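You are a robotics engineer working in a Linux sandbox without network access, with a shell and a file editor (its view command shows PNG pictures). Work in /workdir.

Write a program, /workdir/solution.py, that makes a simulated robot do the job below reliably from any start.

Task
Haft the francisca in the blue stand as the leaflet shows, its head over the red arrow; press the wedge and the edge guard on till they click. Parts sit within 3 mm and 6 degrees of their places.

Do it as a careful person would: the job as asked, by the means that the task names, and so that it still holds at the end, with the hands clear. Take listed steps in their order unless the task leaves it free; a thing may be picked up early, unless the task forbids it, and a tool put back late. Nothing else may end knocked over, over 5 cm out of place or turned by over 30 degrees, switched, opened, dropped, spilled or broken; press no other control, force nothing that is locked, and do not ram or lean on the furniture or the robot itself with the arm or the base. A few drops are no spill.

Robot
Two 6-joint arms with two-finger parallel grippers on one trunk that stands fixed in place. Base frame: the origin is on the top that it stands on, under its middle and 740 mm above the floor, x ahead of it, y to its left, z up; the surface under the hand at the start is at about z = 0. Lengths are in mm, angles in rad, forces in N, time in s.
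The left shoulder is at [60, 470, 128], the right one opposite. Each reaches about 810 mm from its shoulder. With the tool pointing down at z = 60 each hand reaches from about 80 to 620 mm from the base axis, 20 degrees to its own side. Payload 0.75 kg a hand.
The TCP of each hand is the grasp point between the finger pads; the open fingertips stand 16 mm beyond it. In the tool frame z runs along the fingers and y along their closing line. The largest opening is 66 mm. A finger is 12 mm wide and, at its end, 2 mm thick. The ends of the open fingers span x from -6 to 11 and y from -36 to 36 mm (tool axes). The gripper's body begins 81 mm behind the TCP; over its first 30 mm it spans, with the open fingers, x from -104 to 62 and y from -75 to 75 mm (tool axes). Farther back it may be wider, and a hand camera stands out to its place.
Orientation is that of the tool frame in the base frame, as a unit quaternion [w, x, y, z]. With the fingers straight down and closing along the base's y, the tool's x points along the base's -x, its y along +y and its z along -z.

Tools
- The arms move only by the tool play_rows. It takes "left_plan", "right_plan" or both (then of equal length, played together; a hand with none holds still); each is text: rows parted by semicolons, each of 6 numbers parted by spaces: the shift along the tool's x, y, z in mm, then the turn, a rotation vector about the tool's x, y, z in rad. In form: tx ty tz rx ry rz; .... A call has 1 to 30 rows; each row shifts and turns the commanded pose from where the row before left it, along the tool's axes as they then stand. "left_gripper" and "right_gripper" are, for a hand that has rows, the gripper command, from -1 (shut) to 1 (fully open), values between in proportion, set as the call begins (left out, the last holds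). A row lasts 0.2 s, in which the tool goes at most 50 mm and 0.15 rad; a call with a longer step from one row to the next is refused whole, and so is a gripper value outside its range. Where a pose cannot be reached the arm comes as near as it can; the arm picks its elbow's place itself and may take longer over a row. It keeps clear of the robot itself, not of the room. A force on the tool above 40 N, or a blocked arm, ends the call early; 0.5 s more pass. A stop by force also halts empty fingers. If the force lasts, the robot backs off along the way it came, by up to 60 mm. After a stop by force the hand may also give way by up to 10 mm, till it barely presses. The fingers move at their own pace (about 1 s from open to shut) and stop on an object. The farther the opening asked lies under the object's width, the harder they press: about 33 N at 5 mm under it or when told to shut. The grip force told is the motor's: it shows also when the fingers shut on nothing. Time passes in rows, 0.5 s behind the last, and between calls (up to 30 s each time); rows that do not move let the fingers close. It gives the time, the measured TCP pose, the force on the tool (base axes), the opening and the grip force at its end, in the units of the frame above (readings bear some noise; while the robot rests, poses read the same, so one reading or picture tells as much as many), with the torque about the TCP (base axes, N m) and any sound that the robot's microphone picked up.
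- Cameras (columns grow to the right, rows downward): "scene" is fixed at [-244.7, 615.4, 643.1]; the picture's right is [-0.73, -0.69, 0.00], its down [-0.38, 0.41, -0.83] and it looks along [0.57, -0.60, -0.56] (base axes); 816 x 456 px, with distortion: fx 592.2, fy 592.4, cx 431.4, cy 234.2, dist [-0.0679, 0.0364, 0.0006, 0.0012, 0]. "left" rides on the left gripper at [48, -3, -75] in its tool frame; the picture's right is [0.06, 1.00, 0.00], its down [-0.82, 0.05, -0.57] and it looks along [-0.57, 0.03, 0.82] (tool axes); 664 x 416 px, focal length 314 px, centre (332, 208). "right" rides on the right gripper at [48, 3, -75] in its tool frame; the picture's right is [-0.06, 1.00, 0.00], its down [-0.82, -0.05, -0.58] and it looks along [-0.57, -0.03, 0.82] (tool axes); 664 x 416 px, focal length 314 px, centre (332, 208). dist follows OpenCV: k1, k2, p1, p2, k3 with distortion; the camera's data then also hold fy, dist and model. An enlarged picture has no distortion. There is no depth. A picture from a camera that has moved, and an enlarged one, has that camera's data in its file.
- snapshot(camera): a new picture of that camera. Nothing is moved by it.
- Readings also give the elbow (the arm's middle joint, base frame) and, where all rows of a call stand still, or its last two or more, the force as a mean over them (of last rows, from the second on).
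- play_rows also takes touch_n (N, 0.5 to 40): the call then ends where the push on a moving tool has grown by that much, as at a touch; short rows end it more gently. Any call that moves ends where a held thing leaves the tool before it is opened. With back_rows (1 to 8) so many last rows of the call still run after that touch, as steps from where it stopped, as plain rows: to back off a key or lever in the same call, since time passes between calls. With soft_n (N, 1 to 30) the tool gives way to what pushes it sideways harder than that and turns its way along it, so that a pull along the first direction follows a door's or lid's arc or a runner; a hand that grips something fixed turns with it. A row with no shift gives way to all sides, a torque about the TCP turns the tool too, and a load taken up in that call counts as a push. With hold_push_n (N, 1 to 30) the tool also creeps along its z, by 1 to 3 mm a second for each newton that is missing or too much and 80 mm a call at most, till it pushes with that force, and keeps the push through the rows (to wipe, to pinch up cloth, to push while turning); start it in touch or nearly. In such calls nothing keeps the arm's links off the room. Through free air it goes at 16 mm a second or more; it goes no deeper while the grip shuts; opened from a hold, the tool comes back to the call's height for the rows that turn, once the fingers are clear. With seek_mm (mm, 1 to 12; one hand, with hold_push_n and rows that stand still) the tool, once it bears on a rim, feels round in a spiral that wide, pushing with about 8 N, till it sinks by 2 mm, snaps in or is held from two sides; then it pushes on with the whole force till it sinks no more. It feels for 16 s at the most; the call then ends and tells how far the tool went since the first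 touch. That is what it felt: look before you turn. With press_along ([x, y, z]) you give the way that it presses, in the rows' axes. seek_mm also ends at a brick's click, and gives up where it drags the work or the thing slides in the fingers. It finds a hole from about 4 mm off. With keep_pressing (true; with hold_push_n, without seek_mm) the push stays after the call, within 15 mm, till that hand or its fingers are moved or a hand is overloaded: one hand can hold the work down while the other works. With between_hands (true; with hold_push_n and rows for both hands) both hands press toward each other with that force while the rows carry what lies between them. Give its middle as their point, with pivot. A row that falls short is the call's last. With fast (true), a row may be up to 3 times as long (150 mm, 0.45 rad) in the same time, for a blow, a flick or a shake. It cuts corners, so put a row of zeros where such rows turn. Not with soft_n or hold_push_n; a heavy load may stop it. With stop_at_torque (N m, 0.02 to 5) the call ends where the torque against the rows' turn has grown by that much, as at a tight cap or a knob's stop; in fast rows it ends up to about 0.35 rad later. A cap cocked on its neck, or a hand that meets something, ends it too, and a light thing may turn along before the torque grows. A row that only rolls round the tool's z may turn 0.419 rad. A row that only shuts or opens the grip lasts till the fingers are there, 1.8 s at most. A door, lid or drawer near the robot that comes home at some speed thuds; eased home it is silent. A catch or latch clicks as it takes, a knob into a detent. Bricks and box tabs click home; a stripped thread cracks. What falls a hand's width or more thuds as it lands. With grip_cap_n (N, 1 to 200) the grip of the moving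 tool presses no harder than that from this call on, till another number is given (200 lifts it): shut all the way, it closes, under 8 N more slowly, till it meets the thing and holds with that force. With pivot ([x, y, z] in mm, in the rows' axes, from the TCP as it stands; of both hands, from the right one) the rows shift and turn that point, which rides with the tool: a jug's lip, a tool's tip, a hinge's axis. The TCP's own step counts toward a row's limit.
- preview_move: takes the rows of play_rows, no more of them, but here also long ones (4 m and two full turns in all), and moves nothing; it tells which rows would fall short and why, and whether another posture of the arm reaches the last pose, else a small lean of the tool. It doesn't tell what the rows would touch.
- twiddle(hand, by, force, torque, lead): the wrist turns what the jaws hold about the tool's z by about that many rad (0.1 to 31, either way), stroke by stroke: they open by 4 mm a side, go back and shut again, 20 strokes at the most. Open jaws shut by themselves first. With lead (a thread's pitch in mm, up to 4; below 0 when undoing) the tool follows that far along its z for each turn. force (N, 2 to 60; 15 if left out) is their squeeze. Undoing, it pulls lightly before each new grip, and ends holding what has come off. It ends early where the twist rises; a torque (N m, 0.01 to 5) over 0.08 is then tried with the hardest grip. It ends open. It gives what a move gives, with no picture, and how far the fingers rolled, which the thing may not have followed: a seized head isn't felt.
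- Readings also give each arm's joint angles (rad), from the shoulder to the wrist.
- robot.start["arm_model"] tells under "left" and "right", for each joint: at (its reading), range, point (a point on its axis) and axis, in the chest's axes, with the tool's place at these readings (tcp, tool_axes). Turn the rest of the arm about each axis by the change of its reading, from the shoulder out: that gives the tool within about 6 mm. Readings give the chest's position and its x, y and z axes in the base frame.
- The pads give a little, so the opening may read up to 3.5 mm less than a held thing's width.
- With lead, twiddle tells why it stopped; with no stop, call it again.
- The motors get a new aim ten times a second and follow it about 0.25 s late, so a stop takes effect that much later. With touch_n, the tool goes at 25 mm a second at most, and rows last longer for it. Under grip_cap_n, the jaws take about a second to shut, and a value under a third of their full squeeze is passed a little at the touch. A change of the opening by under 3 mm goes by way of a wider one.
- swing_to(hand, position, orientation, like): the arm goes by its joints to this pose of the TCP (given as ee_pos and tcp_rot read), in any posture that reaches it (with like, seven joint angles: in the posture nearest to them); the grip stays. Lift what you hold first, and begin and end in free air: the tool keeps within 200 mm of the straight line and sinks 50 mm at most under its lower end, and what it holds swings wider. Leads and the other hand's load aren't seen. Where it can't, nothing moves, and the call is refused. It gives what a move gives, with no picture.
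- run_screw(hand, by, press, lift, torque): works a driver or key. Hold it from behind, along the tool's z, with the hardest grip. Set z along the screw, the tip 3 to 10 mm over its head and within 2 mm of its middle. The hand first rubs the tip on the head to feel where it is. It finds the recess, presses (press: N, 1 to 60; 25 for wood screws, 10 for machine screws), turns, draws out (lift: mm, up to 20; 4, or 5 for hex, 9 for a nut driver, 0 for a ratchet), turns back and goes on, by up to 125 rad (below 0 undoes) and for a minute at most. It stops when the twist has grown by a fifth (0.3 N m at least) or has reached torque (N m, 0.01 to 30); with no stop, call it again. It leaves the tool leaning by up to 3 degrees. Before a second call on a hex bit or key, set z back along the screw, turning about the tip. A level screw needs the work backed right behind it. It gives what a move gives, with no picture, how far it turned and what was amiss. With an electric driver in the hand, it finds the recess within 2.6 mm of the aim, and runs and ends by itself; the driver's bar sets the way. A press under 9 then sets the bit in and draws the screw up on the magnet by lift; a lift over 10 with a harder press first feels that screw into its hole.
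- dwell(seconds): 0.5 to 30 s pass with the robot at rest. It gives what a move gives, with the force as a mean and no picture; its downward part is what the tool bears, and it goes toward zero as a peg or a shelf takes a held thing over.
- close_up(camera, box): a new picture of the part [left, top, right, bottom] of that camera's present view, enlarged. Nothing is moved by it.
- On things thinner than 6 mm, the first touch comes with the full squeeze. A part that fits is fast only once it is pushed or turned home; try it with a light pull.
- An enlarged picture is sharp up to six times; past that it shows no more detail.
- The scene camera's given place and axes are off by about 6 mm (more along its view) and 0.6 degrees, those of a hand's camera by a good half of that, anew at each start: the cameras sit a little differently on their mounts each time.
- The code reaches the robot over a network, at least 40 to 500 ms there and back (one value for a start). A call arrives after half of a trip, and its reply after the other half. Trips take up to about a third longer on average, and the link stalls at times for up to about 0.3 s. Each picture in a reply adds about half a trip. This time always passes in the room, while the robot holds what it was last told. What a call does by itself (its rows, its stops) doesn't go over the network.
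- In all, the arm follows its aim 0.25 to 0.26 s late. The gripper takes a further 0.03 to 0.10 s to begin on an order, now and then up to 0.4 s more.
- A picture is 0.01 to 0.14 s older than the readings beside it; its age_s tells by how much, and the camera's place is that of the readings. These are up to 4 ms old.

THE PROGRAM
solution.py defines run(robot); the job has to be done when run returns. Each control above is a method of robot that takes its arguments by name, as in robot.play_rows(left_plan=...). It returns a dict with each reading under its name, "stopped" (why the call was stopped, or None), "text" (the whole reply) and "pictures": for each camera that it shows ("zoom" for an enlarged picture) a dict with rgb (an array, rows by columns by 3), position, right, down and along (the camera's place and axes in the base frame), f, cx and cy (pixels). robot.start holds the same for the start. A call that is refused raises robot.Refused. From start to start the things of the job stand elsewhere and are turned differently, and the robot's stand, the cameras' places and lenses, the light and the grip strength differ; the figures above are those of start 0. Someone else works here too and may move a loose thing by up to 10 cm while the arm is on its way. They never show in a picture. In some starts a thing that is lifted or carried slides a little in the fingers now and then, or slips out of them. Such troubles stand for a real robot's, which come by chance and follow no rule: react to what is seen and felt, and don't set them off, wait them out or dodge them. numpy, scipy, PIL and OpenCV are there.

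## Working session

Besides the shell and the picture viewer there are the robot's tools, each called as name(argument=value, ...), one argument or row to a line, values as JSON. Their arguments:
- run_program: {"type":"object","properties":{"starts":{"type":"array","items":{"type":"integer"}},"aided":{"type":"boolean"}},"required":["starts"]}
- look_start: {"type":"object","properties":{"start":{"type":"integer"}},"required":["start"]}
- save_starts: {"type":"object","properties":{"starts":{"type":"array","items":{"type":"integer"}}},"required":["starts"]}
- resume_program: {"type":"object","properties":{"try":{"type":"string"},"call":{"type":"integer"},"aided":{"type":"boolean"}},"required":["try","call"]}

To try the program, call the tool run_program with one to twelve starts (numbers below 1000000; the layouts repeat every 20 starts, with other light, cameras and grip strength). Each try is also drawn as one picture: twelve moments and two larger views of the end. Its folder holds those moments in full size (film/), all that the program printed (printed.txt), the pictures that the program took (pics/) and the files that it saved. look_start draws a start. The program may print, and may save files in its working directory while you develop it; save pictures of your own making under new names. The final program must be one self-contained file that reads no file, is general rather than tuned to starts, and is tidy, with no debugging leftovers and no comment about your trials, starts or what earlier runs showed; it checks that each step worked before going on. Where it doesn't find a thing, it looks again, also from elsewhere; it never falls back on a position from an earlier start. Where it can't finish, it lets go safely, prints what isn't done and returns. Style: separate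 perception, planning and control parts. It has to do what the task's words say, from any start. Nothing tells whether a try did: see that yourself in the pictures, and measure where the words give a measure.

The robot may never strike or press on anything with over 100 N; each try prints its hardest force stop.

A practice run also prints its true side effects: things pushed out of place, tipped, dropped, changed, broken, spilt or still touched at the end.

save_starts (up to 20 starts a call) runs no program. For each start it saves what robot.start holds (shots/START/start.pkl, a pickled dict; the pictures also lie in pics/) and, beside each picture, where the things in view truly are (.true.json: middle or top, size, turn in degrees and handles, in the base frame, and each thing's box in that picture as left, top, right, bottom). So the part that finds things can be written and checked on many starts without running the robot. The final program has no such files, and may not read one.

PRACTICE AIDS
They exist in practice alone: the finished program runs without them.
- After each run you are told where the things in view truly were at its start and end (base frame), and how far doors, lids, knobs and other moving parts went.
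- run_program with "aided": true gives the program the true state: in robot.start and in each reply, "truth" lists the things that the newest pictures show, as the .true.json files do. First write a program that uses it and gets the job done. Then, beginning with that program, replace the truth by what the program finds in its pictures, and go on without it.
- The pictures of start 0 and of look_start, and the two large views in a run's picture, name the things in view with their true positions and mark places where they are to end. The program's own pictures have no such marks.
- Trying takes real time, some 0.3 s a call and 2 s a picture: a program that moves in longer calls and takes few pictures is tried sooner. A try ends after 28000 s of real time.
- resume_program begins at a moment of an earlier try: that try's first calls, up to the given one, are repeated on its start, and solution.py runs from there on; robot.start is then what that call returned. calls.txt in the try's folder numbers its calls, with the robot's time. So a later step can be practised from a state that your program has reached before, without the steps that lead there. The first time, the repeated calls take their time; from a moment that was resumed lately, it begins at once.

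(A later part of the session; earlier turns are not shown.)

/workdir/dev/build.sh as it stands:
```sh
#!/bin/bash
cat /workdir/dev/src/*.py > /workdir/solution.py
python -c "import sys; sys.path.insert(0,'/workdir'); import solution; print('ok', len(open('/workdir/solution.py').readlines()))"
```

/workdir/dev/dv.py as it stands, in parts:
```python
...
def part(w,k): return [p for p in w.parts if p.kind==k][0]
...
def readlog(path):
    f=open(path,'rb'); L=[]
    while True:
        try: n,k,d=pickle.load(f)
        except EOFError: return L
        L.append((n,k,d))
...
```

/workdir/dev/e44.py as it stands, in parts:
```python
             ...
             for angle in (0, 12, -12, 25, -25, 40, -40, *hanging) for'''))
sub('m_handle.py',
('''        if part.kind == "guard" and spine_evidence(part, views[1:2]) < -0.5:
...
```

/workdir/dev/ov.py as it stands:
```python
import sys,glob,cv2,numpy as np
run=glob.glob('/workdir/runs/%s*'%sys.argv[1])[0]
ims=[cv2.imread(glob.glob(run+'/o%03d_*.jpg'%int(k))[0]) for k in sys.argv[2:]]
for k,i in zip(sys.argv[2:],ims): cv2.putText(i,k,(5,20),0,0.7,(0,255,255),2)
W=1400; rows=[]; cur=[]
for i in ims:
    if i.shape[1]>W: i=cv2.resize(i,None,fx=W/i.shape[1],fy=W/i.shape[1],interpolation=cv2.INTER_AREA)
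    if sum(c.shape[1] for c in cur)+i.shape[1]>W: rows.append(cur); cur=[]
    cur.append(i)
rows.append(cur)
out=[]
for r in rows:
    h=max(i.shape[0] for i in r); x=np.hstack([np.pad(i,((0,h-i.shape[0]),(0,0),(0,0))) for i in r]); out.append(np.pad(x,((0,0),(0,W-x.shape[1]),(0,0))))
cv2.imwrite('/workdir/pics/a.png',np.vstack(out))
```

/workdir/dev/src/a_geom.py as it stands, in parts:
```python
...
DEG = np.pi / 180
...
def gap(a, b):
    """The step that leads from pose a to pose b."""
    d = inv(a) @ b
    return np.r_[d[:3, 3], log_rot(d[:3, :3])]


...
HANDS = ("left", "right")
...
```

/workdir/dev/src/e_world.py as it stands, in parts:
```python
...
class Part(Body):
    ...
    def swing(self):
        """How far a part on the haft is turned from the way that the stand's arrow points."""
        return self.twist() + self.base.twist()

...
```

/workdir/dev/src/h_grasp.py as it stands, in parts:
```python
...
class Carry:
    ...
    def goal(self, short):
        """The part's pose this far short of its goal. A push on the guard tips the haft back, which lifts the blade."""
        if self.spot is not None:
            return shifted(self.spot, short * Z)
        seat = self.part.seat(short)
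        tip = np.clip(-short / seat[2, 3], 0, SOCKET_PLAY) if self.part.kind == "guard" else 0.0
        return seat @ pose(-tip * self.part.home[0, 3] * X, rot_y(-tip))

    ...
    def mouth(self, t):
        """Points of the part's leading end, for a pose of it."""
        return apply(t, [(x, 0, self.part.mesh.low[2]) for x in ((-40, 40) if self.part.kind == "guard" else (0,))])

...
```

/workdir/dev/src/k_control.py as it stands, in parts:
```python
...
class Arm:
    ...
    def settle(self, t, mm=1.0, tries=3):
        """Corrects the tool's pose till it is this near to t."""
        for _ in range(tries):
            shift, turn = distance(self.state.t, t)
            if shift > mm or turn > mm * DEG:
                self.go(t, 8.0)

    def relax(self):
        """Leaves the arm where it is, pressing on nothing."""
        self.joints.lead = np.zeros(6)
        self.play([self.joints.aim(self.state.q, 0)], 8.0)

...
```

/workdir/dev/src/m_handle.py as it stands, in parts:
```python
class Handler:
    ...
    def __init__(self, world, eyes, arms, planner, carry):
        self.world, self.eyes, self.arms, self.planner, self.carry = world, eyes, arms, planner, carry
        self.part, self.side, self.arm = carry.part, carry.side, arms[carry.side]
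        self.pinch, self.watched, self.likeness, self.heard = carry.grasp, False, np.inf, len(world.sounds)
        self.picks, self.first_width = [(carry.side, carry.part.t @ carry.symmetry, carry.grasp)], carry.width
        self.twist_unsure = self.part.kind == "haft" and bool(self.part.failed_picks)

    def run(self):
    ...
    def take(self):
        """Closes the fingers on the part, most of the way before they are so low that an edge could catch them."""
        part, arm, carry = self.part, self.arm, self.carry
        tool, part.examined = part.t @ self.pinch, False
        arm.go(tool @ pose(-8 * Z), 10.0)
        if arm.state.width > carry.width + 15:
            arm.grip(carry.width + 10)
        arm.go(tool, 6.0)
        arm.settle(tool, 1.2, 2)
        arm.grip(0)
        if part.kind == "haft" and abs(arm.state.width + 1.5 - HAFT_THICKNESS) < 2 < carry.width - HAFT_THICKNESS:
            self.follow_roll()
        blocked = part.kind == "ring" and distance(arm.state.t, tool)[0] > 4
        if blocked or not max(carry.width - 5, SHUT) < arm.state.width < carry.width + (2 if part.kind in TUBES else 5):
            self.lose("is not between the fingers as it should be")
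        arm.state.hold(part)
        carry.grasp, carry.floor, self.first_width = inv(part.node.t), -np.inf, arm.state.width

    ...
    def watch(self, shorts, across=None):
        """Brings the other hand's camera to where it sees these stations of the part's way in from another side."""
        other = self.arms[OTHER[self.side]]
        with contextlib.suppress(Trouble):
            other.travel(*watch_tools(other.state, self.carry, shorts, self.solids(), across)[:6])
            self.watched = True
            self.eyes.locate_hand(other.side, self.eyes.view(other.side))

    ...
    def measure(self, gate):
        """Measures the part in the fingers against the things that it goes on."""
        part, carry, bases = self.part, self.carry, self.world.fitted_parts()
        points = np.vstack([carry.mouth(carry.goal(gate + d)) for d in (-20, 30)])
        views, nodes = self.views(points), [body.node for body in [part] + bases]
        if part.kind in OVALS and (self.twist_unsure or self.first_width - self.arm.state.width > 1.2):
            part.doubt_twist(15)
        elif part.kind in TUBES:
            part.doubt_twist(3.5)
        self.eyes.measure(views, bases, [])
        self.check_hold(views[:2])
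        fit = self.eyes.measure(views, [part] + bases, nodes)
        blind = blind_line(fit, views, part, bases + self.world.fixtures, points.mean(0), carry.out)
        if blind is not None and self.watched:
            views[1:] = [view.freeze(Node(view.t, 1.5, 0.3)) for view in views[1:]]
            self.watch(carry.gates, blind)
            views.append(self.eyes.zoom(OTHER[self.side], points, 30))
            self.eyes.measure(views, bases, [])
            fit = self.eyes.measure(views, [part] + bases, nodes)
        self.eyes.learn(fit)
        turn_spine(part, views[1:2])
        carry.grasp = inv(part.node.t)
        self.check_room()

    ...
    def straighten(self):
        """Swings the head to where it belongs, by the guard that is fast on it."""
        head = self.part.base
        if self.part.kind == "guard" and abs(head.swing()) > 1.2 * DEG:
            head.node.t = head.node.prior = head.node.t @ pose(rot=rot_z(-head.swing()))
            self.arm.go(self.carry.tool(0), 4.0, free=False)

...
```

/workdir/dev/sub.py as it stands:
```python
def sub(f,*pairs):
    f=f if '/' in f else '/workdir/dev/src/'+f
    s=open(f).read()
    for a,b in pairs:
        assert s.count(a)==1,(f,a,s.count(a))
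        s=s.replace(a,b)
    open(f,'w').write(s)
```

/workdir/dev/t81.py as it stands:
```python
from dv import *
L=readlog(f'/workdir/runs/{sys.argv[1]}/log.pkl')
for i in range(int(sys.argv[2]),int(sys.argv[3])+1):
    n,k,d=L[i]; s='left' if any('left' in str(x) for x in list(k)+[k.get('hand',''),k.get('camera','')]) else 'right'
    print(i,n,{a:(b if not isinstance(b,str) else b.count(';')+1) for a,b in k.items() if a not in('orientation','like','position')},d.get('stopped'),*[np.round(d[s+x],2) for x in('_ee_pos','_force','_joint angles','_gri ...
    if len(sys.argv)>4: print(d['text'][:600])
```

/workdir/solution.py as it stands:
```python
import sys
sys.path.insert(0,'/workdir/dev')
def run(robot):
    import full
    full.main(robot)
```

```bash
cd /workdir/dev; awk '/CARRY guard.*spot None/{f=1} f' ../runs/064_start369/dev.txt | grep -v "blind None\|locate\|travel" | cut -c1-170 | head -75
```

```text
CARRY guard right cost 0.0 spot None w 15 open 37 back 50 grasp [-7.5  0.   4.5] call 427 t None
   fit 60 guard [0.78] E[ 1.6 -0.7 -0. ] y-1 t10/11 L 1.11 arm 4.9/0.5
   fit 61 guard [0.76] E[ 2.2 -0.4 -2.1] y-1 t9/11 L 1.10 arm 1.3/0.1
  !! TROUBLE the right arm was stopped: stopped in row 3 (right hand): the force on the tool passed its limit at 43 N (the readings are from after the stop); the commande
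STATE 10 call 440
CARRY guard right cost 1.8 spot None w 15 open 37 back 50 grasp [-6.2  0.  11.1] call 440 t 800.0
   fit 62 guard [0.73] E[ 1.9  0.1 -0.5] y1 t11/11 L 1.06 arm 1.2/0.4
STATE 11 call 444
CARRY guard right cost 1.8 spot None w 15 open 37 back 50 grasp [-7.5  0.   9.5] call 444 t None
   fit 63 guard [0.7] E[ 2.2  0.1 -1.6] y0 t12/11 L 1.03 arm 1.1/0.1
   fit 64 guard [0.72] E[ 3.  -0.  -1.6] y0 t13/11 L 1.05 arm 1.0/0.1
  take [ 0.5  0.2  0.4  0.2  0.  -0.1] width 14.1
   hold 65 0.99 [ 8.8  2.9 -1.  -0.9 38.7 -0.6] 14.1 E[ 2.7 -2.8 -3.3] y-2 t47/49
   hold  0.65 [-4.8 -1.4  8.6 -0.8  1.8 -0.2] 14.1 E[ 5.3 -4.2  1.1] y36 t88/93
   fit 66 guard [0.41 0.4  0.54] E[ 3.3 -4.6  0.9] y15 t87/93 head [0.   0.57 0.66] E[ 0.2 -1.   4.2] y3 t2/93 L 0.72 arm 3.2/1.2 2.0/0.4
   blind [-0.89 -0.02  0.45] [(75, 0), (180, 183), (76, 86)]
   fit 67 guard [0.32 0.48 0.53 0.31] E[ 2.8 -3.7  1.1] y30 t85/93 head [0.   0.57 0.77 0.65] E[ 2.  -1.9  2.1] y3 t2/93 L 0.67 arm 3.5/0.5 2.9/0.5
  measure gate 19.0 short 34.8 off 8.6 turn 4.3 lean 0
   hold  0.67 [-1.8  0.4 -6.2 -1.4 -7.2  1.3] 14.0 E[3.6 2.5 2.9] y-68 t85/90
   fit 68 guard [0.47 0.55 0.25] E[3.4 2.6 4.1] y-68 t86/90 head [0.48 0.63 0.62] E[ 2.5 -2.1  1. ] y3 t2/93 L 0.68 arm 1.2/0.2 1.6/0.4
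  measure gate 19.0 short 24.4 off 3.4 turn 6.5 lean 0
   hold  0.64 [ 0.9 -0.6  0.3 -4.3  0.3  0.9] 14.0 E[4.2 1.1 2.5] y-14 t88/96
   fit 69 guard [0.42 0.47 0.31] E[3.6 1.3 2.4] y-7 t87/96 head [0.   0.68 0.64] E[ 2.2 -1.3  1.2] y3 t2/93 L 0.63 arm 0.9/0.0 0.7/0.1
  measure gate 19.0 short 33.6 off 1.4 turn 3.7 lean 0
   hold  0.7 [ -9.1   1.3 -13.3   1.5  -8.5  -1.2] 14.0 E[ 4.5 12.7 12.6] y3 t83/95
   fit 70 guard [0.41 0.62 0.25] E[ 4.5 13.  11.2] y2 t81/95 head [0.31 0.66 0.65] E[ 1.9 -1.2  1.3] y3 t2/93 L 0.63 arm 0.6/0.1 0.4/0.2
  measure gate 19.0 short 20.1 off 5.8 turn 11.5 lean 0
  aligned 21 short 24.1 off 0.1 turn 0.3
  advance 10 True short 10.4 off 1.5 turn 0.2 [-3.4 -7.1 -4.3]
  press 11 short -23.4 off 6.2 turn 0.9 [ -0.9 -22.5   2.6] ['snap']
   hold  0.57 [-1.6  0.  -0.6  1.5  9.5  0.8] 14.1 E[ 1.6 10.9 17. ] y-1 t78/109
   fit 71 guard [0.38 0.51 0.33] E[ 3.9 10.4 15.4] y-1 t74/109 head [0.44 0.66 0.66] E[ 1.7 -1.2  0.3] y-6 t1/92 L 0.55 arm 1.3/0.5 2.9/0.4
  measure gate 19.0 short 36.0 off 3.2 turn 15.2 lean 0
   hold  0.6 [ 2.6 -1.  -6.  -0.6 -8.9 -1.2] 14.0 E[ 5.  19.3 12.2] y0 t82/93
   fit 72 guard [0.31 0.52 0.23] E[ 4.7 18.2 11.7] y1 t82/93 head [0.23 0.65 0.65] E[ 1.4 -1.4  0.1] y-6 t1/92 L 0.53 arm 0.4/0.0 0.7/0.1
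  measure gate 19.0 short 26.9 off 3.9 turn 9.0 lean 0
   hold  0.61 [-7.9  0.4 -7.2  2.7 10.8  1.6] 14.0 E[ 5.8 24.1 22.7] y-1 t78/102
   fit 73 guard [0.44 0.48 0.13] E[ 5.8 24.9 23. ] y-1 t77/102 head [0.42 0.65 0.67] E[ 1.4 -1.1  0.2] y-6 t1/92 L 0.44 arm 0.3/0.0 0.1/0.0
  measure gate 19.0 short 24.4 off 13.5 turn 12.2 lean 0
   hold  0.6 [ 2.8 -0.5  7.9  1.1 -3.1 -0.3] 14.0 E[ 4.7 21.2 15.4] y11 t88/91
   fit 74 guard [0.33 0.45 0.14] E[ 4.2 19.9 13.7] y11 t86/91 head [0.   0.64 0.67] E[ 1.3 -0.8  0.4] y-6 t1/92 L 0.47 arm 0.3/0.1 1.5/0.2
  measure gate 19.0 short 41.6 off 5.2 turn 5.9 lean 0
  aligned 17 short 28.6 off 0.7 turn 0.2
  advance 10 True short 11.0 off 0.2 turn 0.2 [-4.3 -8.8 -6. ]
  press 11 short -27.8 off 4.0 turn 0.7 [ -4.8 -21.5  -3. ] ['snap']
   hold  0.6 [ 9.   0.   4.7 -0.8 13.8 -0.3] 14.0 E[ 1.6 14.2  9.8] y1 t75/109
   fit 75 guard [0.36 0.6  0.2 ] E[ 3.  13.9  9.7] y1 t75/109 head [0.57 0.62 0.64] E[ 1.3 -1.4  0.2] y-18 t1/92 L 0.53 arm 1.6/0.3 1.4/0.3
  measure gate 19.0 short 36.4 off 6.8 turn 13.6 lean 0
   hold  0.59 [  6.7  -0.   12.  -10.   -0.6  -0.1] 14.0 E[ 3.9  3.5 -0.8] y53 t89/95
   fit 76 guard [0.34 0.56 0.27] E[3.8 0.8 2.4] y27 t89/95 head [0.37 0.6  0.63] E[ 1.2 -1.7 -0. ] y-18 t1/92 L 0.61 arm 0.2/0.1 0.5/0.2
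  measure gate 19.0 short 45.2 off 3.4 turn 10.6 lean 0
   hold  0.49 [ 3.5 -1.2  2.2  3.4  1.7 -2.5] 14.0 E[ 4.7 -0.4 -2.3] y57 t87/95
   fit 77 guard [0.41 0.25 0.31] E[ 4.6 -0.5 -2.4] y48 t87/95 head [0.19 0.59 0.62] E[ 1.3 -1.2  0.6] y-18 t1/92 L 0.53 arm 0.2/0.1 0.8/0.1
  measure gate 19.0 short 34.8 off 5.9 turn 4.5 lean 0
   hold  0.53 [-2.9 -0.8  1.7  0.6  1.1 -0.2] 14.0 E[ 3.9 -2.3  0.8] y50 t88/94
   fit 78 guard [0.38 0.33 0.37] E[ 3.8 -2.   0.9] y19 t88/94 head [0.28 0.59 0.59] E[ 1.4 -2.2 -0.2] y-18 t1/92 L 0.58 arm 0.5/0.1 0.4/0.1
  measure gate 19.0 short 31.9 off 4.2 turn 1.3 lean 0
  aligned 17 short 28.0 off 1.1 turn 0.2
  advance 10 True short 10.0 off 0.3 turn 0.3 [ -4.7 -11.   -7. ]
  press 11 short -21.5 off 2.7 turn 0.4 [ -1.6 -21.4   0.2] ['snap', 'snap']
   fit 79 guard [0.36 0.2  0.07] E[-56.7 288.7 238.7] y-78 t89/92 head [0.24 0.55 0.31] E[ 1.6  0.  -1. ] y7 t0/93 L -0.03 arm 2.0/0.2 1.3/0.2
  inspect False short 0.0 off 0.0 turn 0.0 twists [ 0.8 -0.3  1.7  1.2  1.6 -3.2  0.   0. ]
  !! TROUBLE the guard is not to be seen in its place call 556
   fit 80 guard [0.3  0.32 0.  ] E[-44.7 292.6 238. ] y-7 t89/92 head [0.21 0.46 0.  ] E[ 7.4 -2.9 -0.6] y8 t3/93 L 0.06 arm 6.0/1.0 2.1/0.2
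  inspect False short 0.0 off 0.0 turn 0.0 twists [ 0.7 -0.3  1.7  1.4  1.4 -1.8 -0.8  0. ]
  !! TROUBLE the guard is not to be seen in its place call 561
   fit 81 guard [0.28 0.14 0.06] E[-55.7 291.5 237.9] y-71 t90/92 head [0.66 0.49 0.62] E[ 3.  -2.   0.1] y6 t2/93 L -0.03 arm 3.6/2.0 3.2/0.6
  inspect False short -0.0 off 0.0 turn 0.0 twists [ 1.  -0.3  1.7  1.2  1.5 -3.9  0.1 -0. ]
  !! TROUBLE the guard is not to be seen in its place call 567
STATE 12 call 567
  identify 8 [ 318. -388.   11.] 2 True
 found 
    guard [ 322.3 -386.2   14.6] E[ 5.2 -1.2 -1.4] y-0 t79/92 stand [266.7  29.5  -0. ] call 577
CARRY guard right cost 5.3 spot [ 440.  -440.    49.2] w 28 open 39 back 50 grasp [12.6  8.7  0. ] call 577 t None
   fit 82 guard [0.42] E[ 6.9 -0.6 -0.4] y0 t84/92 L 0.68 arm 3.0/0.3
```

```bash
cd /workdir/dev; python ov.py 064_start369 61 65 70; python t81.py 064_start369 433 440 | cut -c1-130; python t81.py 064_start369 547 556 | cut -c1-200
```

```text
433 play_rows {'right_plan': 4} None [ 170.6 -324.1   33.9] [-0.4  2.5  4.6] [ 1.03  0.1   0.    2.3  -0.1   1.34  0.24] 36.5
434 snapshot {'camera': 1} None
435 play_rows {'right_plan': 4} None [ 166.6 -333.2   21.4] [ 1.9  7.8 -0.8] [ 1.03  0.09  0.    2.36 -0.11  1.25  0.23] 36.5
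436 play_rows {'right_plan': 1, 'right_gripper': -0.24848484848484842} None [ 169.9 -336.1   22.5] [4.8 2.9 1.4] [ 1.02  0.09  0. 
437 play_rows {'right_plan': 4} None [ 169.6 -336.    22.2] [ 5.9  4.  30. ] [ 1.02  0.09  0.    2.36 -0.12  1.25  0.22] 26.0
438 play_rows {'right_plan': 3} stopped in row 3 (right hand): the force on the tool passed its limit at 43 N (the readings are fr
439 play_rows {'right_plan': 1, 'right_gripper': 0.115151515151515} None [ 168.6 -335.4   22.3] [-0.8  1.6 -0.7] [ 1.03  0.09  0. 
440 play_rows {'right_plan': 7} None [ 178.7 -310.9   65.2] [-0.4 -0.8 -5.6] [ 1.03  0.04  0.    2.22 -0.1   1.44  0.21] 37.3
547 play_rows {'right_plan': 3} None [276.1 -61.1 268.1] [ -4.8 -24.7  -0.3] [ 1.11  0.41  0.    0.86 -0.06  1.86 -0.36] 14.2
548 play_rows {'right_plan': 4} None [274.5 -54.5 266.4] [ -3.7 -24.6  -5.1] [ 1.12  0.42  0.    0.85 -0.06  1.85 -0.36] 14.2
549 play_rows {'right_plan': 4} None [272.9 -50.8 266.4] [ -1.6 -21.4   0.2] [ 1.12  0.45  0.    0.8  -0.06  1.88 -0.35] 12.7
550 play_rows {'right_plan': 16} None [263.8 -71.8 263.3] [ 4.3 11.3  4.9] [ 1.11  0.3   0.    1.06 -0.03  1.74 -0.32] 6.8
551 play_rows {'right_plan': 3} None [262.3 -71.9 263.1] [-2.9 -4.6 -0.6] [ 1.11  0.3   0.    1.06 -0.03  1.74 -0.32] 6.8
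552 play_rows {'right_plan': 1, 'right_gripper': -0.24848484848484842} None [261.9 -71.5 263.2] [-0.5  0.9 -0.4] [ 1.11  0.3   0.    1.05 -0.02  1.74 -0.32] 24.7
553 play_rows {'right_plan': 6} None [260.6 -74.  313.1] [ -6.8 -11.7 -10.1] [ 1.11  0.36  0.    0.78 -0.02  1.96 -0.32] 24.7
554 snapshot {'camera': 1} None
555 close_up {'camera': 1, 'box': [168, 21, 517, 240]} None
556 close_up {'camera': 1, 'box': [372, 155, 535, 246]} None
```

View /workdir/pics/a.png

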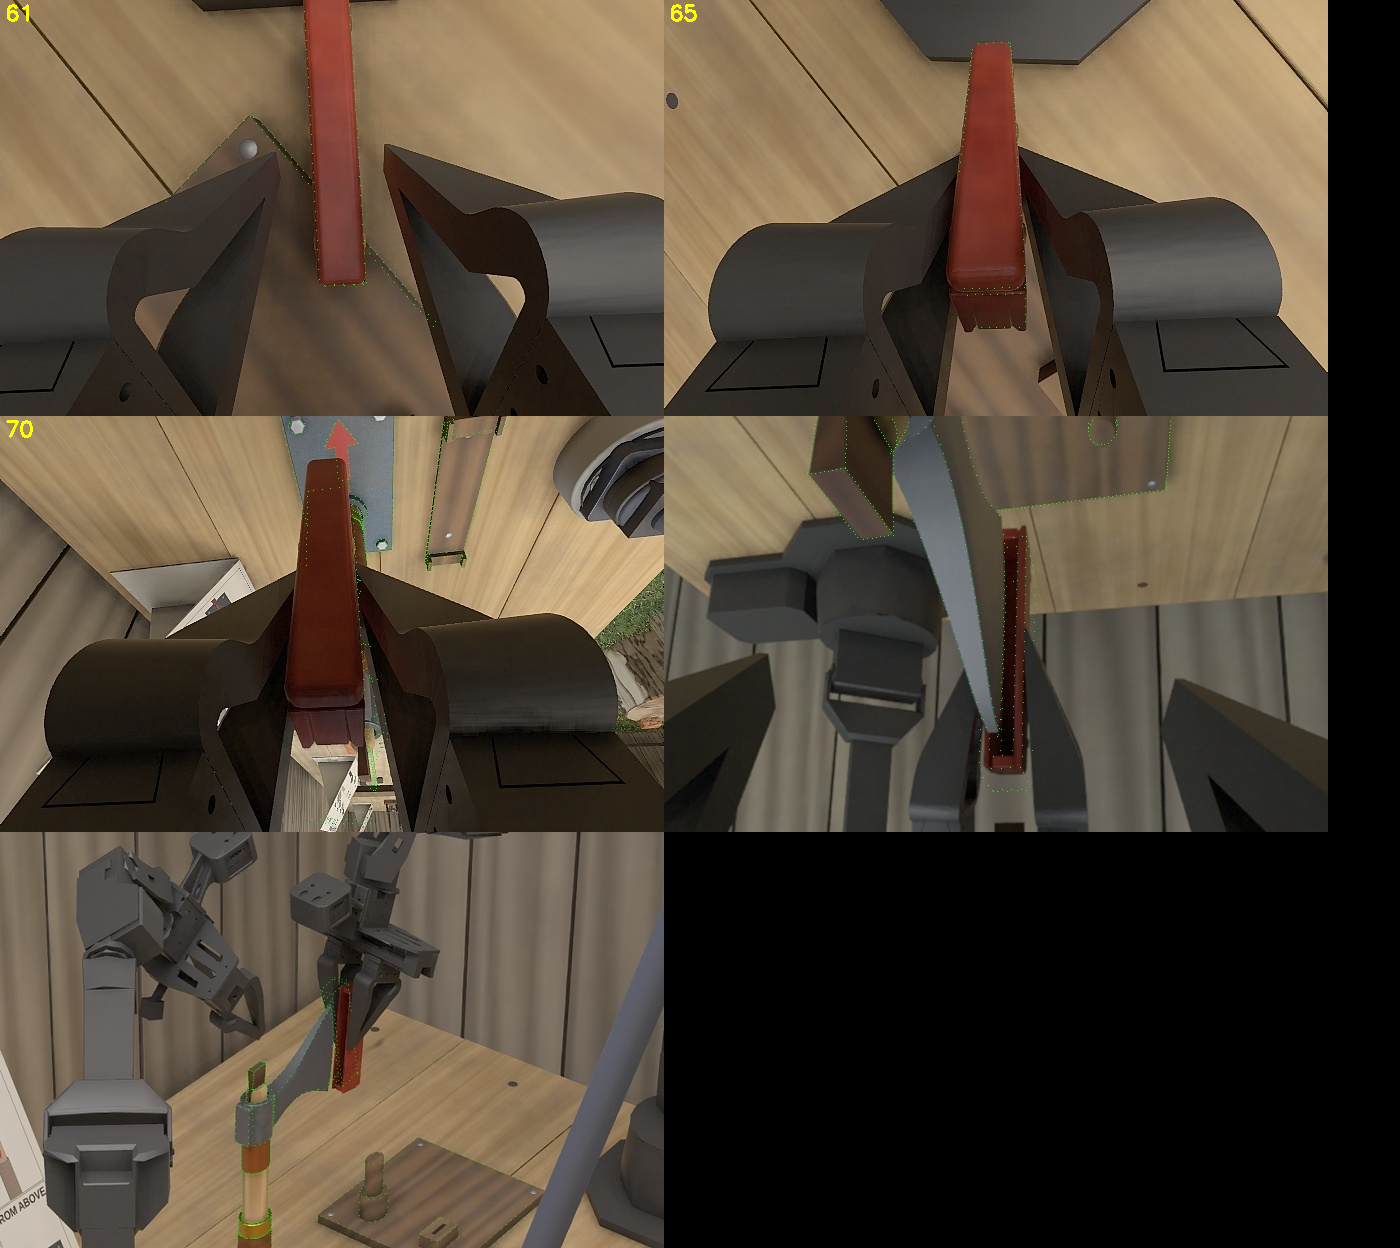

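```bash
cd /workdir/dev; sed -n '/^def blind_line/,/^def /p;/^def watch_tools/,/^def /p' src/*.py | head -50; for f in ../runs/0{58,61,62,63,64}*/dev.txt; do awk -v f=$f '/CARRY/{k=$2} /blind \[/{print k}' $f; done | sort | uniq -c; grep -c "" /dev/null; for f in ../runs/0{58,61,62,63,64}*/dev.txt; do awk -v f=$f '/CARRY/{k=$2} /blind \[/{if(k=="guard")print f,$0}' $f; done | cut -c9-140; sed -n '/    def settle/,/    def [a-z]*(/p;/    def relax/,/^$/p' src/k_control.py
```

```text
def blind_line(fit, views, part, bases, point, way):
    """The line, across a part's way in, along which the views do not tell how it stands to its bases; else None."""
    info, flat = 0.02 * np.eye(3), np.eye(3) - np.outer(way, way)
    for view in views:
        if min(fit.found(view, [part], point, 120), fit.found(view, bases, point, 70)) > 25:
            sight = unit(point - view.t[:3, 3])
            info += np.eye(3) - np.outer(sight, sight)
    spreads, lines = np.linalg.eigh(flat @ np.linalg.inv(info) @ flat)
    return lines[:, -1] if spreads[-1] > 5 else None


# ======================================================================================
# Perception: finding the things
# ======================================================================================

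def frame(x0, x1, y0, y1, z, nx, ny):
def watch_tools(arm, carry, shorts, solids, across=None):
    """Where the idle hand sees a part this far short of its goal: along the closing line unless across another one."""
    sights = [carry.mouth(carry.goal(short)).mean(0) for short in shorts]
    ghosts = [solid for tool in [*line(carry.tool(carry.hover), carry.tool(0), 60), carry.place_corners()[-1]]
              for solid in arm_solids(carry.side, tool, OPEN / 2)]
    ghosts += [solid for t in line(carry.goal(carry.hover), carry.goal(0), 60) for solid in carry.part.solids(t)]
    along = carry.tool(0)[:3, 1] if across is None else None
    return viewpoints(arm, sights, solids + ghosts, across, along, rise=0.45 * (carry.part.kind in TUBES))


def raised_tool(arm):
     31 grip
     10 guard
      5 haft
     12 head
      4 ring
      5 wedge
0
058_start296/dev.txt    blind [-0.97 -0.01  0.24] [(153, 0), (281, 163), (4, 99)]
061_start310/dev.txt    blind [-0.97 -0.02  0.23] [(162, 0), (357, 172), (0, 0)]
061_start311/dev.txt    blind [-0.98 -0.01  0.19] [(128, 0), (315, 185), (27, 0)]
061_start312/dev.txt    blind [-0.97 -0.01  0.25] [(134, 0), (340, 172), (0, 0)]
062_start324/dev.txt    blind [-0.93  0.    0.36] [(123, 0), (260, 195), (53, 33)]
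062_start336/dev.txt    blind [-0.97 -0.01  0.24] [(139, 0), (309, 181), (4, 91)]
063_start352/dev.txt    blind [-0.94 -0.02  0.35] [(74, 0), (346, 193), (77, 70)]
064_start363/dev.txt    blind [-0.98 -0.01  0.2 ] [(65, 0), (318, 186), (12, 82)]
064_start369/dev.txt    blind [-0.89 -0.02  0.45] [(75, 0), (180, 183), (76, 86)]
064_start370/dev.txt    blind [-0.98 -0.01  0.22] [(171, 0), (269, 176), (15, 21)]
    def settle(self, t, mm=1.0, tries=3):
        """Corrects the tool's pose till it is this near to t."""
        for _ in range(tries):
            shift, turn = distance(self.state.t, t)
            if shift > mm or turn > mm * DEG:
                self.go(t, 8.0)

    def relax(self):
    def relax(self):
        """Leaves the arm where it is, pressing on nothing."""
        self.joints.lead = np.zeros(6)
        self.play([self.joints.aim(self.state.q, 0)], 8.0)
```

```bash
cd /workdir/dev; cat > e47.py <<'E'
from sub import sub
sub('m_handle.py',
('''        self.twist_unsure = self.part.kind == "haft" and bool(self.part.failed_picks)
''','''        self.twist_unsure, self.edge_on = self.part.kind == "haft" and bool(self.part.failed_picks), False
'''),
('''        arm.settle(tool, 1.2, 2)
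''','''        if gap(tool, arm.state.t)[2] > -5:
            arm.settle(tool, 1.2, 2)
        else:
            arm.relax()
'''),
('''            self.watched = True
''','''            self.watched, self.edge_on = True, across is not None and self.part.kind not in OVALS
'''),
('''        points = np.vstack([carry.mouth(carry.goal(gate + d)) for d in (-20, 30)])
''','''        points = np.vstack([carry.mouth(carry.goal(gate + d)) for d in (-20, 30)])
        if self.edge_on:
            self.watch(carry.gates)
'''),
('''        head = self.part.base
        if self.part.kind == "guard" and abs(head.swing()) > 1.2 * DEG:
''','''        head, held = self.part.base, self.arm.state.width > self.first_width - 1
        if self.part.kind == "guard" and held and abs(head.swing()) > 1.2 * DEG:
'''))
E
python e47.py; cat > t145.py <<'E'
"""how far short the hand is after the first go of a take"""
from dv import *
import re
out=[]
for run in sorted(glob.glob('/workdir/runs/06[34]*')):
    L=readlog(run+'/log.pkl')
    for i,(m,k,d) in enumerate(L):
        for s in HANDS:
            if m=='play_rows' and k.get(s+'_gripper')==-1.0:
                j=i-1
                while L[j][0]=='play_rows' and s+'_gripper' not in L[j][1]: j-=1
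                if L[j][0]!='play_rows' or j>i-2: continue
                p=[np.array(L[n][2][s+'_ee_pos']) for n in range(j,i)]
                out.append((round(np.linalg.norm(p[1]-p[0]),1),round(np.linalg.norm(p[-1]-p[0]),1),round(max(np.linalg.norm(L[n][2][s+'_force']) for n in range(j,i))),run[-3:],i))
print(len(out),[tuple(map(str,o)) for o in sorted(out)[:12]])
E
python t145.py; grep -n "def gap" -A4 src/a_geom.py; grep -B7 -A3 "out of reach" ../runs/064_start363/dev.txt | cut -c1-170
```

```text
150 [('4.1', '5.9', '5', '346', '385'), ('4.7', '6.1', '17', '363', '268'), ('5.1', '6.7', '8', '341', '368'), ('5.2', '6.4', '13', '363', '97'), ('5.2', '7.5', '10', '352', '409'), ('5.4', '5.4', '14', '369', '68'), ('5.4', '7.1', '10', '362', '55'), ('5.5', '6.0', '15', '369', '259'), ('5.6', '5.6', '4', '346', '306'), ('5.7', '8.3', '14', '364', '265'), ('5.7', '8.8', '13', '335', '398'), ('5.9', '7.1', '5', '345', '267')]
100:def gap(a, b):
101-    """The step that leads from pose a to pose b."""
102-    d = inv(a) @ b
103-    return np.r_[d[:3, 3], log_rot(d[:3, :3])]
104-
  inspect True short -0.6 off 0.1 turn 1.0 twists [-0.1  0.5 -0.4  1.7  0.2  0.7 -0.9]
STATE 13 call 481
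CARRY guard right cost 2.1 spot None w 15 open 37 back 50 grasp [3.5 0.  8. ] call 481 t None
  travel left [423. 406. 347.] err 3.5 call 482
  travel right [ 101. -299.   73.] err 5.0 call 484
   fit 76 guard [0.89] E[-0.6 -0.2 -0.5] y0 t0/0 L 1.22 arm 1.0/0.6
   fit 77 guard [0.84] E[ 0.2 -0.4 -0.5] y0 t0/0 L 1.17 arm 0.5/0.0
  !! TROUBLE the right arm was stopped: out of reach call 491
STATE 14 call 493
CARRY guard right cost 2.5 spot None w 15 open 37 back 50 grasp [-2.1  0.  13.5] call 493 t 904.4
  travel right [ 105. -303.   77.] err 1.1 call 497
```

run_program(
  starts=[369,374,375,376,377,378,380,389],
  aided=true,
)

```text
start 369: the program ran to its end; ended at 986 s after 550 calls; force stops 0; side effects: none; picture: runs/065_start369/film.png
truly, at the start (base frame, mm): short hickory haft middle [145.0, 4.0, 25.0], turned 0.0 degrees; brass grip ring middle [368.0, 162.0, 7.0], turned 30.0 degrees; leather grip middle [37.0, 220.0, 45.0], turned -42.0 degrees; brass grip ring middle [263.0, -36.0, 15.0], turned 12.0 degrees; copper collar middle [205.0, 140.0, 14.0], turned 179.0 degrees; blunt francisca head middle [300.0, -274.0, 73.0], turned 91.0 degrees; walnut wedge middle [215.0, -225.0, 32.0], turned -90.0 degrees; red leather edge guard middle [156.0, -341.0, 21.0], turned -127.0 degrees; leaflet middle [514.0, 290.0, 133.0], turned -90.0 degrees
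truly, at the end (base frame, mm): short hickory haft middle [265.0, 28.0, 112.0], turned 90.0 degrees; brass grip ring middle [266.0, 27.0, 135.0], turned -87.0 degrees; leather grip middle [265.0, 28.0, 83.0], turned -94.0 degrees; brass grip ring middle [265.0, 30.0, 31.0], turned -92.0 degrees; copper collar middle [266.0, 26.0, 205.0], turned 91.0 degrees; blunt francisca head middle [266.0, -24.0, 257.0], turned 93.0 degrees; walnut wedge middle [265.0, 25.0, 265.0], turned -90.0 degrees; red leather edge guard middle [266.0, -91.0, 254.0], turned 106.0 degrees; leaflet middle [514.0, 290.0, 133.0], turned -90.0 degrees
Trouble: the ring is not between the fingers as it should be
Trouble: the guard cannot be made out in the fingers
The francisca is hafted.
calls 550 real 937 cpu 148

start 374: the program ran to its end; ended at 845 s after 421 calls; force stops 0; side effects: none; picture: runs/065_start374/film.png
truly, at the start (base frame, mm): short hickory haft middle [245.0, -46.0, 25.0], turned 0.0 degrees; brass grip ring middle [191.0, 198.0, 7.0], turned -63.0 degrees; leather grip middle [474.0, 0.0, 45.0], turned -58.0 degrees; brass grip ring middle [358.0, 381.0, 7.0], turned -45.0 degrees; copper collar middle [494.0, -95.0, 14.0], turned 24.0 degrees; blunt francisca head middle [400.0, -324.0, 73.0], turned 91.0 degrees; walnut wedge middle [314.0, -275.0, 32.0], turned -90.0 degrees; red leather edge guard middle [374.0, -192.0, 14.0], turned 174.0 degrees; leaflet middle [597.0, 252.0, 133.0], turned -88.0 degrees
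truly, at the end (base frame, mm): short hickory haft middle [365.0, -22.0, 112.0], turned 90.0 degrees; brass grip ring middle [365.0, -21.0, 31.0], turned -90.0 degrees; leather grip middle [365.0, -22.0, 83.0], turned -90.0 degrees; brass grip ring middle [365.0, -23.0, 135.0], turned 89.0 degrees; copper collar middle [365.0, -24.0, 205.0], turned 89.0 degrees; blunt francisca head middle [364.0, -74.0, 257.0], turned 84.0 degrees; walnut wedge middle [365.0, -25.0, 265.0], turned -92.0 degrees; red leather edge guard middle [363.0, -141.0, 254.0], turned 82.0 degrees; leaflet middle [597.0, 252.0, 133.0], turned -88.0 degrees
Trouble: the ring is not where it was thought to be
The francisca is hafted.
calls 421 real 773 cpu 123

start 375: the program ran to its end; ended at 999 s after 516 calls; force stops 0; side effects: none; picture: runs/065_start375/film.png
truly, at the start (base frame, mm): short hickory haft middle [145.0, 54.0, 25.0], turned 0.0 degrees; brass grip ring middle [12.0, 293.0, 7.0], turned 109.0 degrees; leather grip middle [307.0, 72.0, 53.0], turned 50.0 degrees; brass grip ring middle [316.0, 174.0, 7.0], turned 97.0 degrees; copper collar middle [204.0, 95.0, 19.0], turned -142.0 degrees; blunt francisca head middle [300.0, -224.0, 73.0], turned 91.0 degrees; walnut wedge middle [215.0, -175.0, 32.0], turned -90.0 degrees; red leather edge guard middle [420.0, -78.0, 14.0], turned -65.0 degrees; leaflet middle [481.0, 216.0, 133.0], turned -86.0 degrees
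truly, at the end (base frame, mm): short hickory haft middle [266.0, 78.0, 112.0], turned 89.0 degrees; brass grip ring middle [267.0, 77.0, 135.0], turned -90.0 degrees; leather grip middle [266.0, 78.0, 83.0], turned 90.0 degrees; brass grip ring middle [266.0, 79.0, 31.0], turned 91.0 degrees; copper collar middle [267.0, 76.0, 205.0], turned 88.0 degrees; blunt francisca head middle [267.0, 26.0, 257.0], turned 100.0 degrees; walnut wedge middle [268.0, 76.0, 265.0], turned -92.0 degrees; red leather edge guard middle [265.0, -40.0, 254.0], turned -70.0 degrees; leaflet middle [481.0, 216.0, 133.0], turned -86.0 degrees
Trouble: the guard is not where it was thought to be
The francisca is hafted.
calls 516 real 933 cpu 130

start 376: the program ran to its end; ended at 807 s after 436 calls; force stops 0; side effects: none; picture: runs/065_start376/film.png
truly, at the start (base frame, mm): short hickory haft middle [95.0, -46.0, 25.0], turned 0.0 degrees; brass grip ring middle [318.0, -5.0, 7.0], turned 105.0 degrees; leather grip middle [196.0, 389.0, 15.0], turned 174.0 degrees; brass grip ring middle [172.0, 64.0, 7.0], turned 58.0 degrees; copper collar middle [136.0, -117.0, 12.0], turned -88.0 degrees; blunt francisca head middle [250.0, -324.0, 73.0], turned 91.0 degrees; walnut wedge middle [164.0, -275.0, 32.0], turned -90.0 degrees; red leather edge guard middle [397.0, -88.0, 14.0], turned -66.0 degrees; leaflet middle [430.0, 292.0, 133.0], turned -81.0 degrees
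truly, at the end (base frame, mm): short hickory haft middle [215.0, -22.0, 112.0], turned -90.0 degrees; brass grip ring middle [215.0, -20.0, 31.0], turned 91.0 degrees; leather grip middle [215.0, -22.0, 83.0], turned -92.0 degrees; brass grip ring middle [215.0, -23.0, 135.0], turned 89.0 degrees; copper collar middle [215.0, -24.0, 205.0], turned -91.0 degrees; blunt francisca head middle [215.0, -74.0, 257.0], turned 99.0 degrees; walnut wedge middle [215.0, -25.0, 265.0], turned 89.0 degrees; red leather edge guard middle [216.0, -141.0, 254.0], turned -87.0 degrees; leaflet middle [430.0, 292.0, 133.0], turned -81.0 degrees
The francisca is hafted.
calls 436 real 802 cpu 115

start 377: the program ran to its end; ended at 646 s after 376 calls; force stops 0; side effects: none; picture: runs/065_start377/film.png
truly, at the start (base frame, mm): short hickory haft middle [195.0, 54.0, 25.0], turned 0.0 degrees; brass grip ring middle [85.0, 136.0, 7.0], turned 163.0 degrees; leather grip middle [471.0, 25.0, 45.0], turned -91.0 degrees; brass grip ring middle [310.0, 297.0, 17.0], turned -62.0 degrees; copper collar middle [83.0, 245.0, 14.0], turned -19.0 degrees; blunt francisca head middle [350.0, -224.0, 73.0], turned 91.0 degrees; walnut wedge middle [265.0, -175.0, 32.0], turned -90.0 degrees; red leather edge guard middle [157.0, -257.0, 14.0], turned 134.0 degrees; leaflet middle [542.0, 405.0, 133.0], turned -91.0 degrees
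truly, at the end (base frame, mm): short hickory haft middle [315.0, 78.0, 112.0], turned 90.0 degrees; brass grip ring middle [315.0, 78.0, 135.0], turned 88.0 degrees; leather grip middle [315.0, 79.0, 83.0], turned -90.0 degrees; brass grip ring middle [315.0, 79.0, 31.0], turned -88.0 degrees; copper collar middle [315.0, 76.0, 205.0], turned 90.0 degrees; blunt francisca head middle [314.0, 26.0, 257.0], turned 86.0 degrees; walnut wedge middle [315.0, 75.0, 265.0], turned -90.0 degrees; red leather edge guard middle [314.0, -41.0, 254.0], turned -95.0 degrees; leaflet middle [542.0, 405.0, 133.0], turned -91.0 degrees
The francisca is hafted.
calls 376 real 673 cpu 100

start 378: the program ran to its end; ended at 914 s after 471 calls; force stops 0; side effects: none; picture: runs/065_start378/film.png
truly, at the start (base frame, mm): short hickory haft middle [195.0, 4.0, 25.0], turned 0.0 degrees; brass grip ring middle [332.0, 358.0, 17.0], turned -122.0 degrees; leather grip middle [339.0, 140.0, 24.0], turned 13.0 degrees; brass grip ring middle [84.0, 237.0, 7.0], turned -70.0 degrees; copper collar middle [374.0, 176.0, 24.0], turned -147.0 degrees; blunt francisca head middle [350.0, -274.0, 73.0], turned 91.0 degrees; walnut wedge middle [265.0, -225.0, 32.0], turned -90.0 degrees; red leather edge guard middle [338.0, -455.0, 14.0], turned 177.0 degrees; leaflet middle [554.0, 250.0, 133.0], turned -90.0 degrees
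truly, at the end (base frame, mm): short hickory haft middle [315.0, 28.0, 112.0], turned 90.0 degrees; brass grip ring middle [315.0, 27.0, 135.0], turned 90.0 degrees; leather grip middle [315.0, 28.0, 83.0], turned -89.0 degrees; brass grip ring middle [315.0, 29.0, 31.0], turned 92.0 degrees; copper collar middle [315.0, 26.0, 205.0], turned -91.0 degrees; blunt francisca head middle [317.0, -24.0, 257.0], turned 96.0 degrees; walnut wedge middle [315.0, 25.0, 265.0], turned -90.0 degrees; red leather edge guard middle [318.0, -91.0, 254.0], turned -77.0 degrees; leaflet middle [554.0, 250.0, 133.0], turned -90.0 degrees
Trouble: the grip is not where it was thought to be
The francisca is hafted.
calls 471 real 804 cpu 119

start 380: the program ran to its end; ended at 693 s after 394 calls; force stops 0; side effects: none; picture: runs/065_start380/film.png
truly, at the start (base frame, mm): short hickory haft middle [195.0, -46.0, 25.0], turned 0.0 degrees; brass grip ring middle [507.0, -17.0, 7.0], turned -117.0 degrees; leather grip middle [171.0, 244.0, 18.0], turned 95.0 degrees; brass grip ring middle [422.0, 296.0, 7.0], turned 140.0 degrees; copper collar middle [270.0, -18.0, 22.0], turned 14.0 degrees; blunt francisca head middle [350.0, -324.0, 73.0], turned 91.0 degrees; walnut wedge middle [264.0, -275.0, 32.0], turned -90.0 degrees; red leather edge guard middle [249.0, -484.0, 14.0], turned -28.0 degrees; leaflet middle [564.0, 240.0, 133.0], turned -90.0 degrees
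truly, at the end (base frame, mm): short hickory haft middle [315.0, -22.0, 112.0], turned 90.0 degrees; brass grip ring middle [315.0, -21.0, 31.0], turned -89.0 degrees; leather grip middle [315.0, -22.0, 83.0], turned -87.0 degrees; brass grip ring middle [315.0, -23.0, 135.0], turned 90.0 degrees; copper collar middle [315.0, -24.0, 205.0], turned -89.0 degrees; blunt francisca head middle [315.0, -74.0, 257.0], turned 89.0 degrees; walnut wedge middle [315.0, -25.0, 265.0], turned -90.0 degrees; red leather edge guard middle [315.0, -141.0, 254.0], turned -85.0 degrees; leaflet middle [564.0, 240.0, 133.0], turned -90.0 degrees
The francisca is hafted.
calls 394 real 721 cpu 104

start 389: the program ran to its end; ended at 934 s after 495 calls; force stops 0; side effects: none; picture: runs/065_start389/film.png
truly, at the start (base frame, mm): short hickory haft middle [145.0, 4.0, 25.0], turned 0.0 degrees; brass grip ring middle [368.0, 162.0, 7.0], turned 30.0 degrees; leather grip middle [37.0, 220.0, 45.0], turned -42.0 degrees; brass grip ring middle [263.0, -36.0, 15.0], turned 12.0 degrees; copper collar middle [205.0, 140.0, 14.0], turned 179.0 degrees; blunt francisca head middle [300.0, -274.0, 73.0], turned 91.0 degrees; walnut wedge middle [215.0, -225.0, 32.0], turned -90.0 degrees; red leather edge guard middle [156.0, -341.0, 21.0], turned -127.0 degrees; leaflet middle [514.0, 290.0, 133.0], turned -90.0 degrees
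truly, at the end (base frame, mm): short hickory haft middle [265.0, 28.0, 112.0], turned 90.0 degrees; brass grip ring middle [265.0, 27.0, 135.0], turned 91.0 degrees; leather grip middle [265.0, 28.0, 83.0], turned 90.0 degrees; brass grip ring middle [265.0, 29.0, 31.0], turned -90.0 degrees; copper collar middle [265.0, 26.0, 205.0], turned 91.0 degrees; blunt francisca head middle [264.0, -24.0, 257.0], turned 84.0 degrees; walnut wedge middle [265.0, 25.0, 265.0], turned -91.0 degrees; red leather edge guard middle [264.0, -91.0, 254.0], turned 75.0 degrees; leaflet middle [514.0, 290.0, 133.0], turned -90.0 degrees
Trouble: cannot find the ring
Trouble: the ring is not where it was thought to be
The francisca is hafted.
calls 495 real 895 cpu 179
```

```bash
cd /workdir/dev; cat src/*.py > cand_065.py; grep -B14 -A14 "cannot find the ring" ../runs/065_start389/dev.txt | grep -v "locate\|travel" | cut -c1-150 | head -30; grep -B6 -A8 "cannot be made out" ../runs/065_start369/dev.txt | grep -v "locate\|travel" | cut -c1-150; ./build.sh; python lint.py; grep -n -i "start [0-9]\|trial\|earlier run\|debug\|truth\|open(\|pickle\|todo\|practice" ../solution.py; grep -n "print(" ../solution.py; grep -n "^ *# " ../solution.py | grep -v "====" | cut -c1-150; head -30 ../solution.py
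```

```text
  !! TROUBLE cannot find the ring call 107
STATE 2 call 107
  identify 6 [261. -34.  16.] 2 False
  identify 6 [260. -41.  11.] 3 True
 found 
    ring [263.  -34.9  15. ] E[-0.   1.1 -0. ] y-1 t0/0 
STATE 11 call 478
CARRY guard right cost 0.0 spot None w 15 open 37 back 50 grasp [-7.5  0.   4.5] call 478 t None
   fit 69 guard [0.71] E[ 2.3 -0.5 -0.8] y-0 t12/11 L 1.04 arm 0.8/0.1
   fit 70 guard [0.77] E[ 2.9 -0.2 -1.8] y-0 t11/11 L 1.10 arm 1.5/0.1
  take [ 0.5 -4.8 -7.1  0.4  0.2  0.3] width 14.0
  !! TROUBLE the guard cannot be made out in the fingers call 490
   hold 71 0.98 [16.9  1.8 -2.5  0.2  3.7 -3.2] 14.0 E[ 3.5 -4.   0.1] y-0 t87/93
   hold 72 1.03 [ 1.1  0.1 -1.3 -0.2 -0.9 -0.1] 14.0 E[ 2.7 -4.8 -1.3] y-34 t89/89
  press 3 short -2.1 off 2.3 turn 0.8 [ 0.3  2.2 17.1] ['snap']
   fit 73 guard [0.79] E[ 3.3 -4.3  0.1] y-32 t90/90 L 1.11 arm 0.2/0.1
STATE 12 call 504
CARRY guard right cost 0.0 spot None w 15 open 37 back 50 grasp [-3.2  0.   8.1] call 504 t None
ok 3071
125
1593:        middle, trial = apply(t, part.mesh.middle), Part(part.kind, part.base, part.home, part.gates)
1596:        trial.put(t, mm=4, deg=4)
1597:        score = best_guess(views, trial, [t], self.world.bodies()) - 0.1 * max(3 - large, 0)
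1599:            score += 0.2 * self.changes[part.kind].agreement(part.mesh, trial.t)
1600:        return score, trial.t, views
3017:            print("Trouble:", trouble)
3065:        print("Not done: " + ", ".join(left) if left else "The francisca is hafted.")
19:# Geometry and kinematics
176:# Models of the things
248:# The fixtures' frame has its origin on the table under the socket; the arrow points along -y.
249:# The parts' frames have z along the haft and x along the oval's long axis, toward the edge.
433:# Perception: fitting the models to the edges in pictures
751:# Perception: telling the materials by their colour
754:# A colour is log(red / green), log(blue / green) and log(green), each less that of the table.
755:# A paint covers a stretch of the first two, with a width, and a range of the third.
809:# Steel mirrors what lies round it, so that the head shows less like its model than the other parts do.
892:# What is known of the robot and the room
1146:# Perception: taking pictures and measuring in them
1234:# Perception: finding the things
1724:# Planning
1939:        # A level hand or camera sees little of it, and the blade swivels unless the finger tips are where it balances.
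2304:# Control
2601:    # Picking up
2708:    # Setting down
2758:    # Fitting
2956:    # After trouble
2991:# The job
"""Hafts the francisca: haft, ring, grip, ring, collar, head, then wedge and edge guard.

Parts of this file: geometry and kinematics, models of the things, perception, planning,
control, and the job itself. Lengths are in mm, poses are 4x4 matrices in the base frame.
"""
import collections
import contextlib
import copy
import functools
import itertools
import operator
import re

import cv2
import numpy as np
from scipy.spatial.transform import Rotation

# ======================================================================================
# Geometry and kinematics
# ======================================================================================

X, Y, Z = np.eye(3)
DEG = np.pi / 180
first = operator.itemgetter(0)


def unit(v):
    v = np.asarray(v, float)
    return v / max(np.linalg.norm(v), 1e-12)
```

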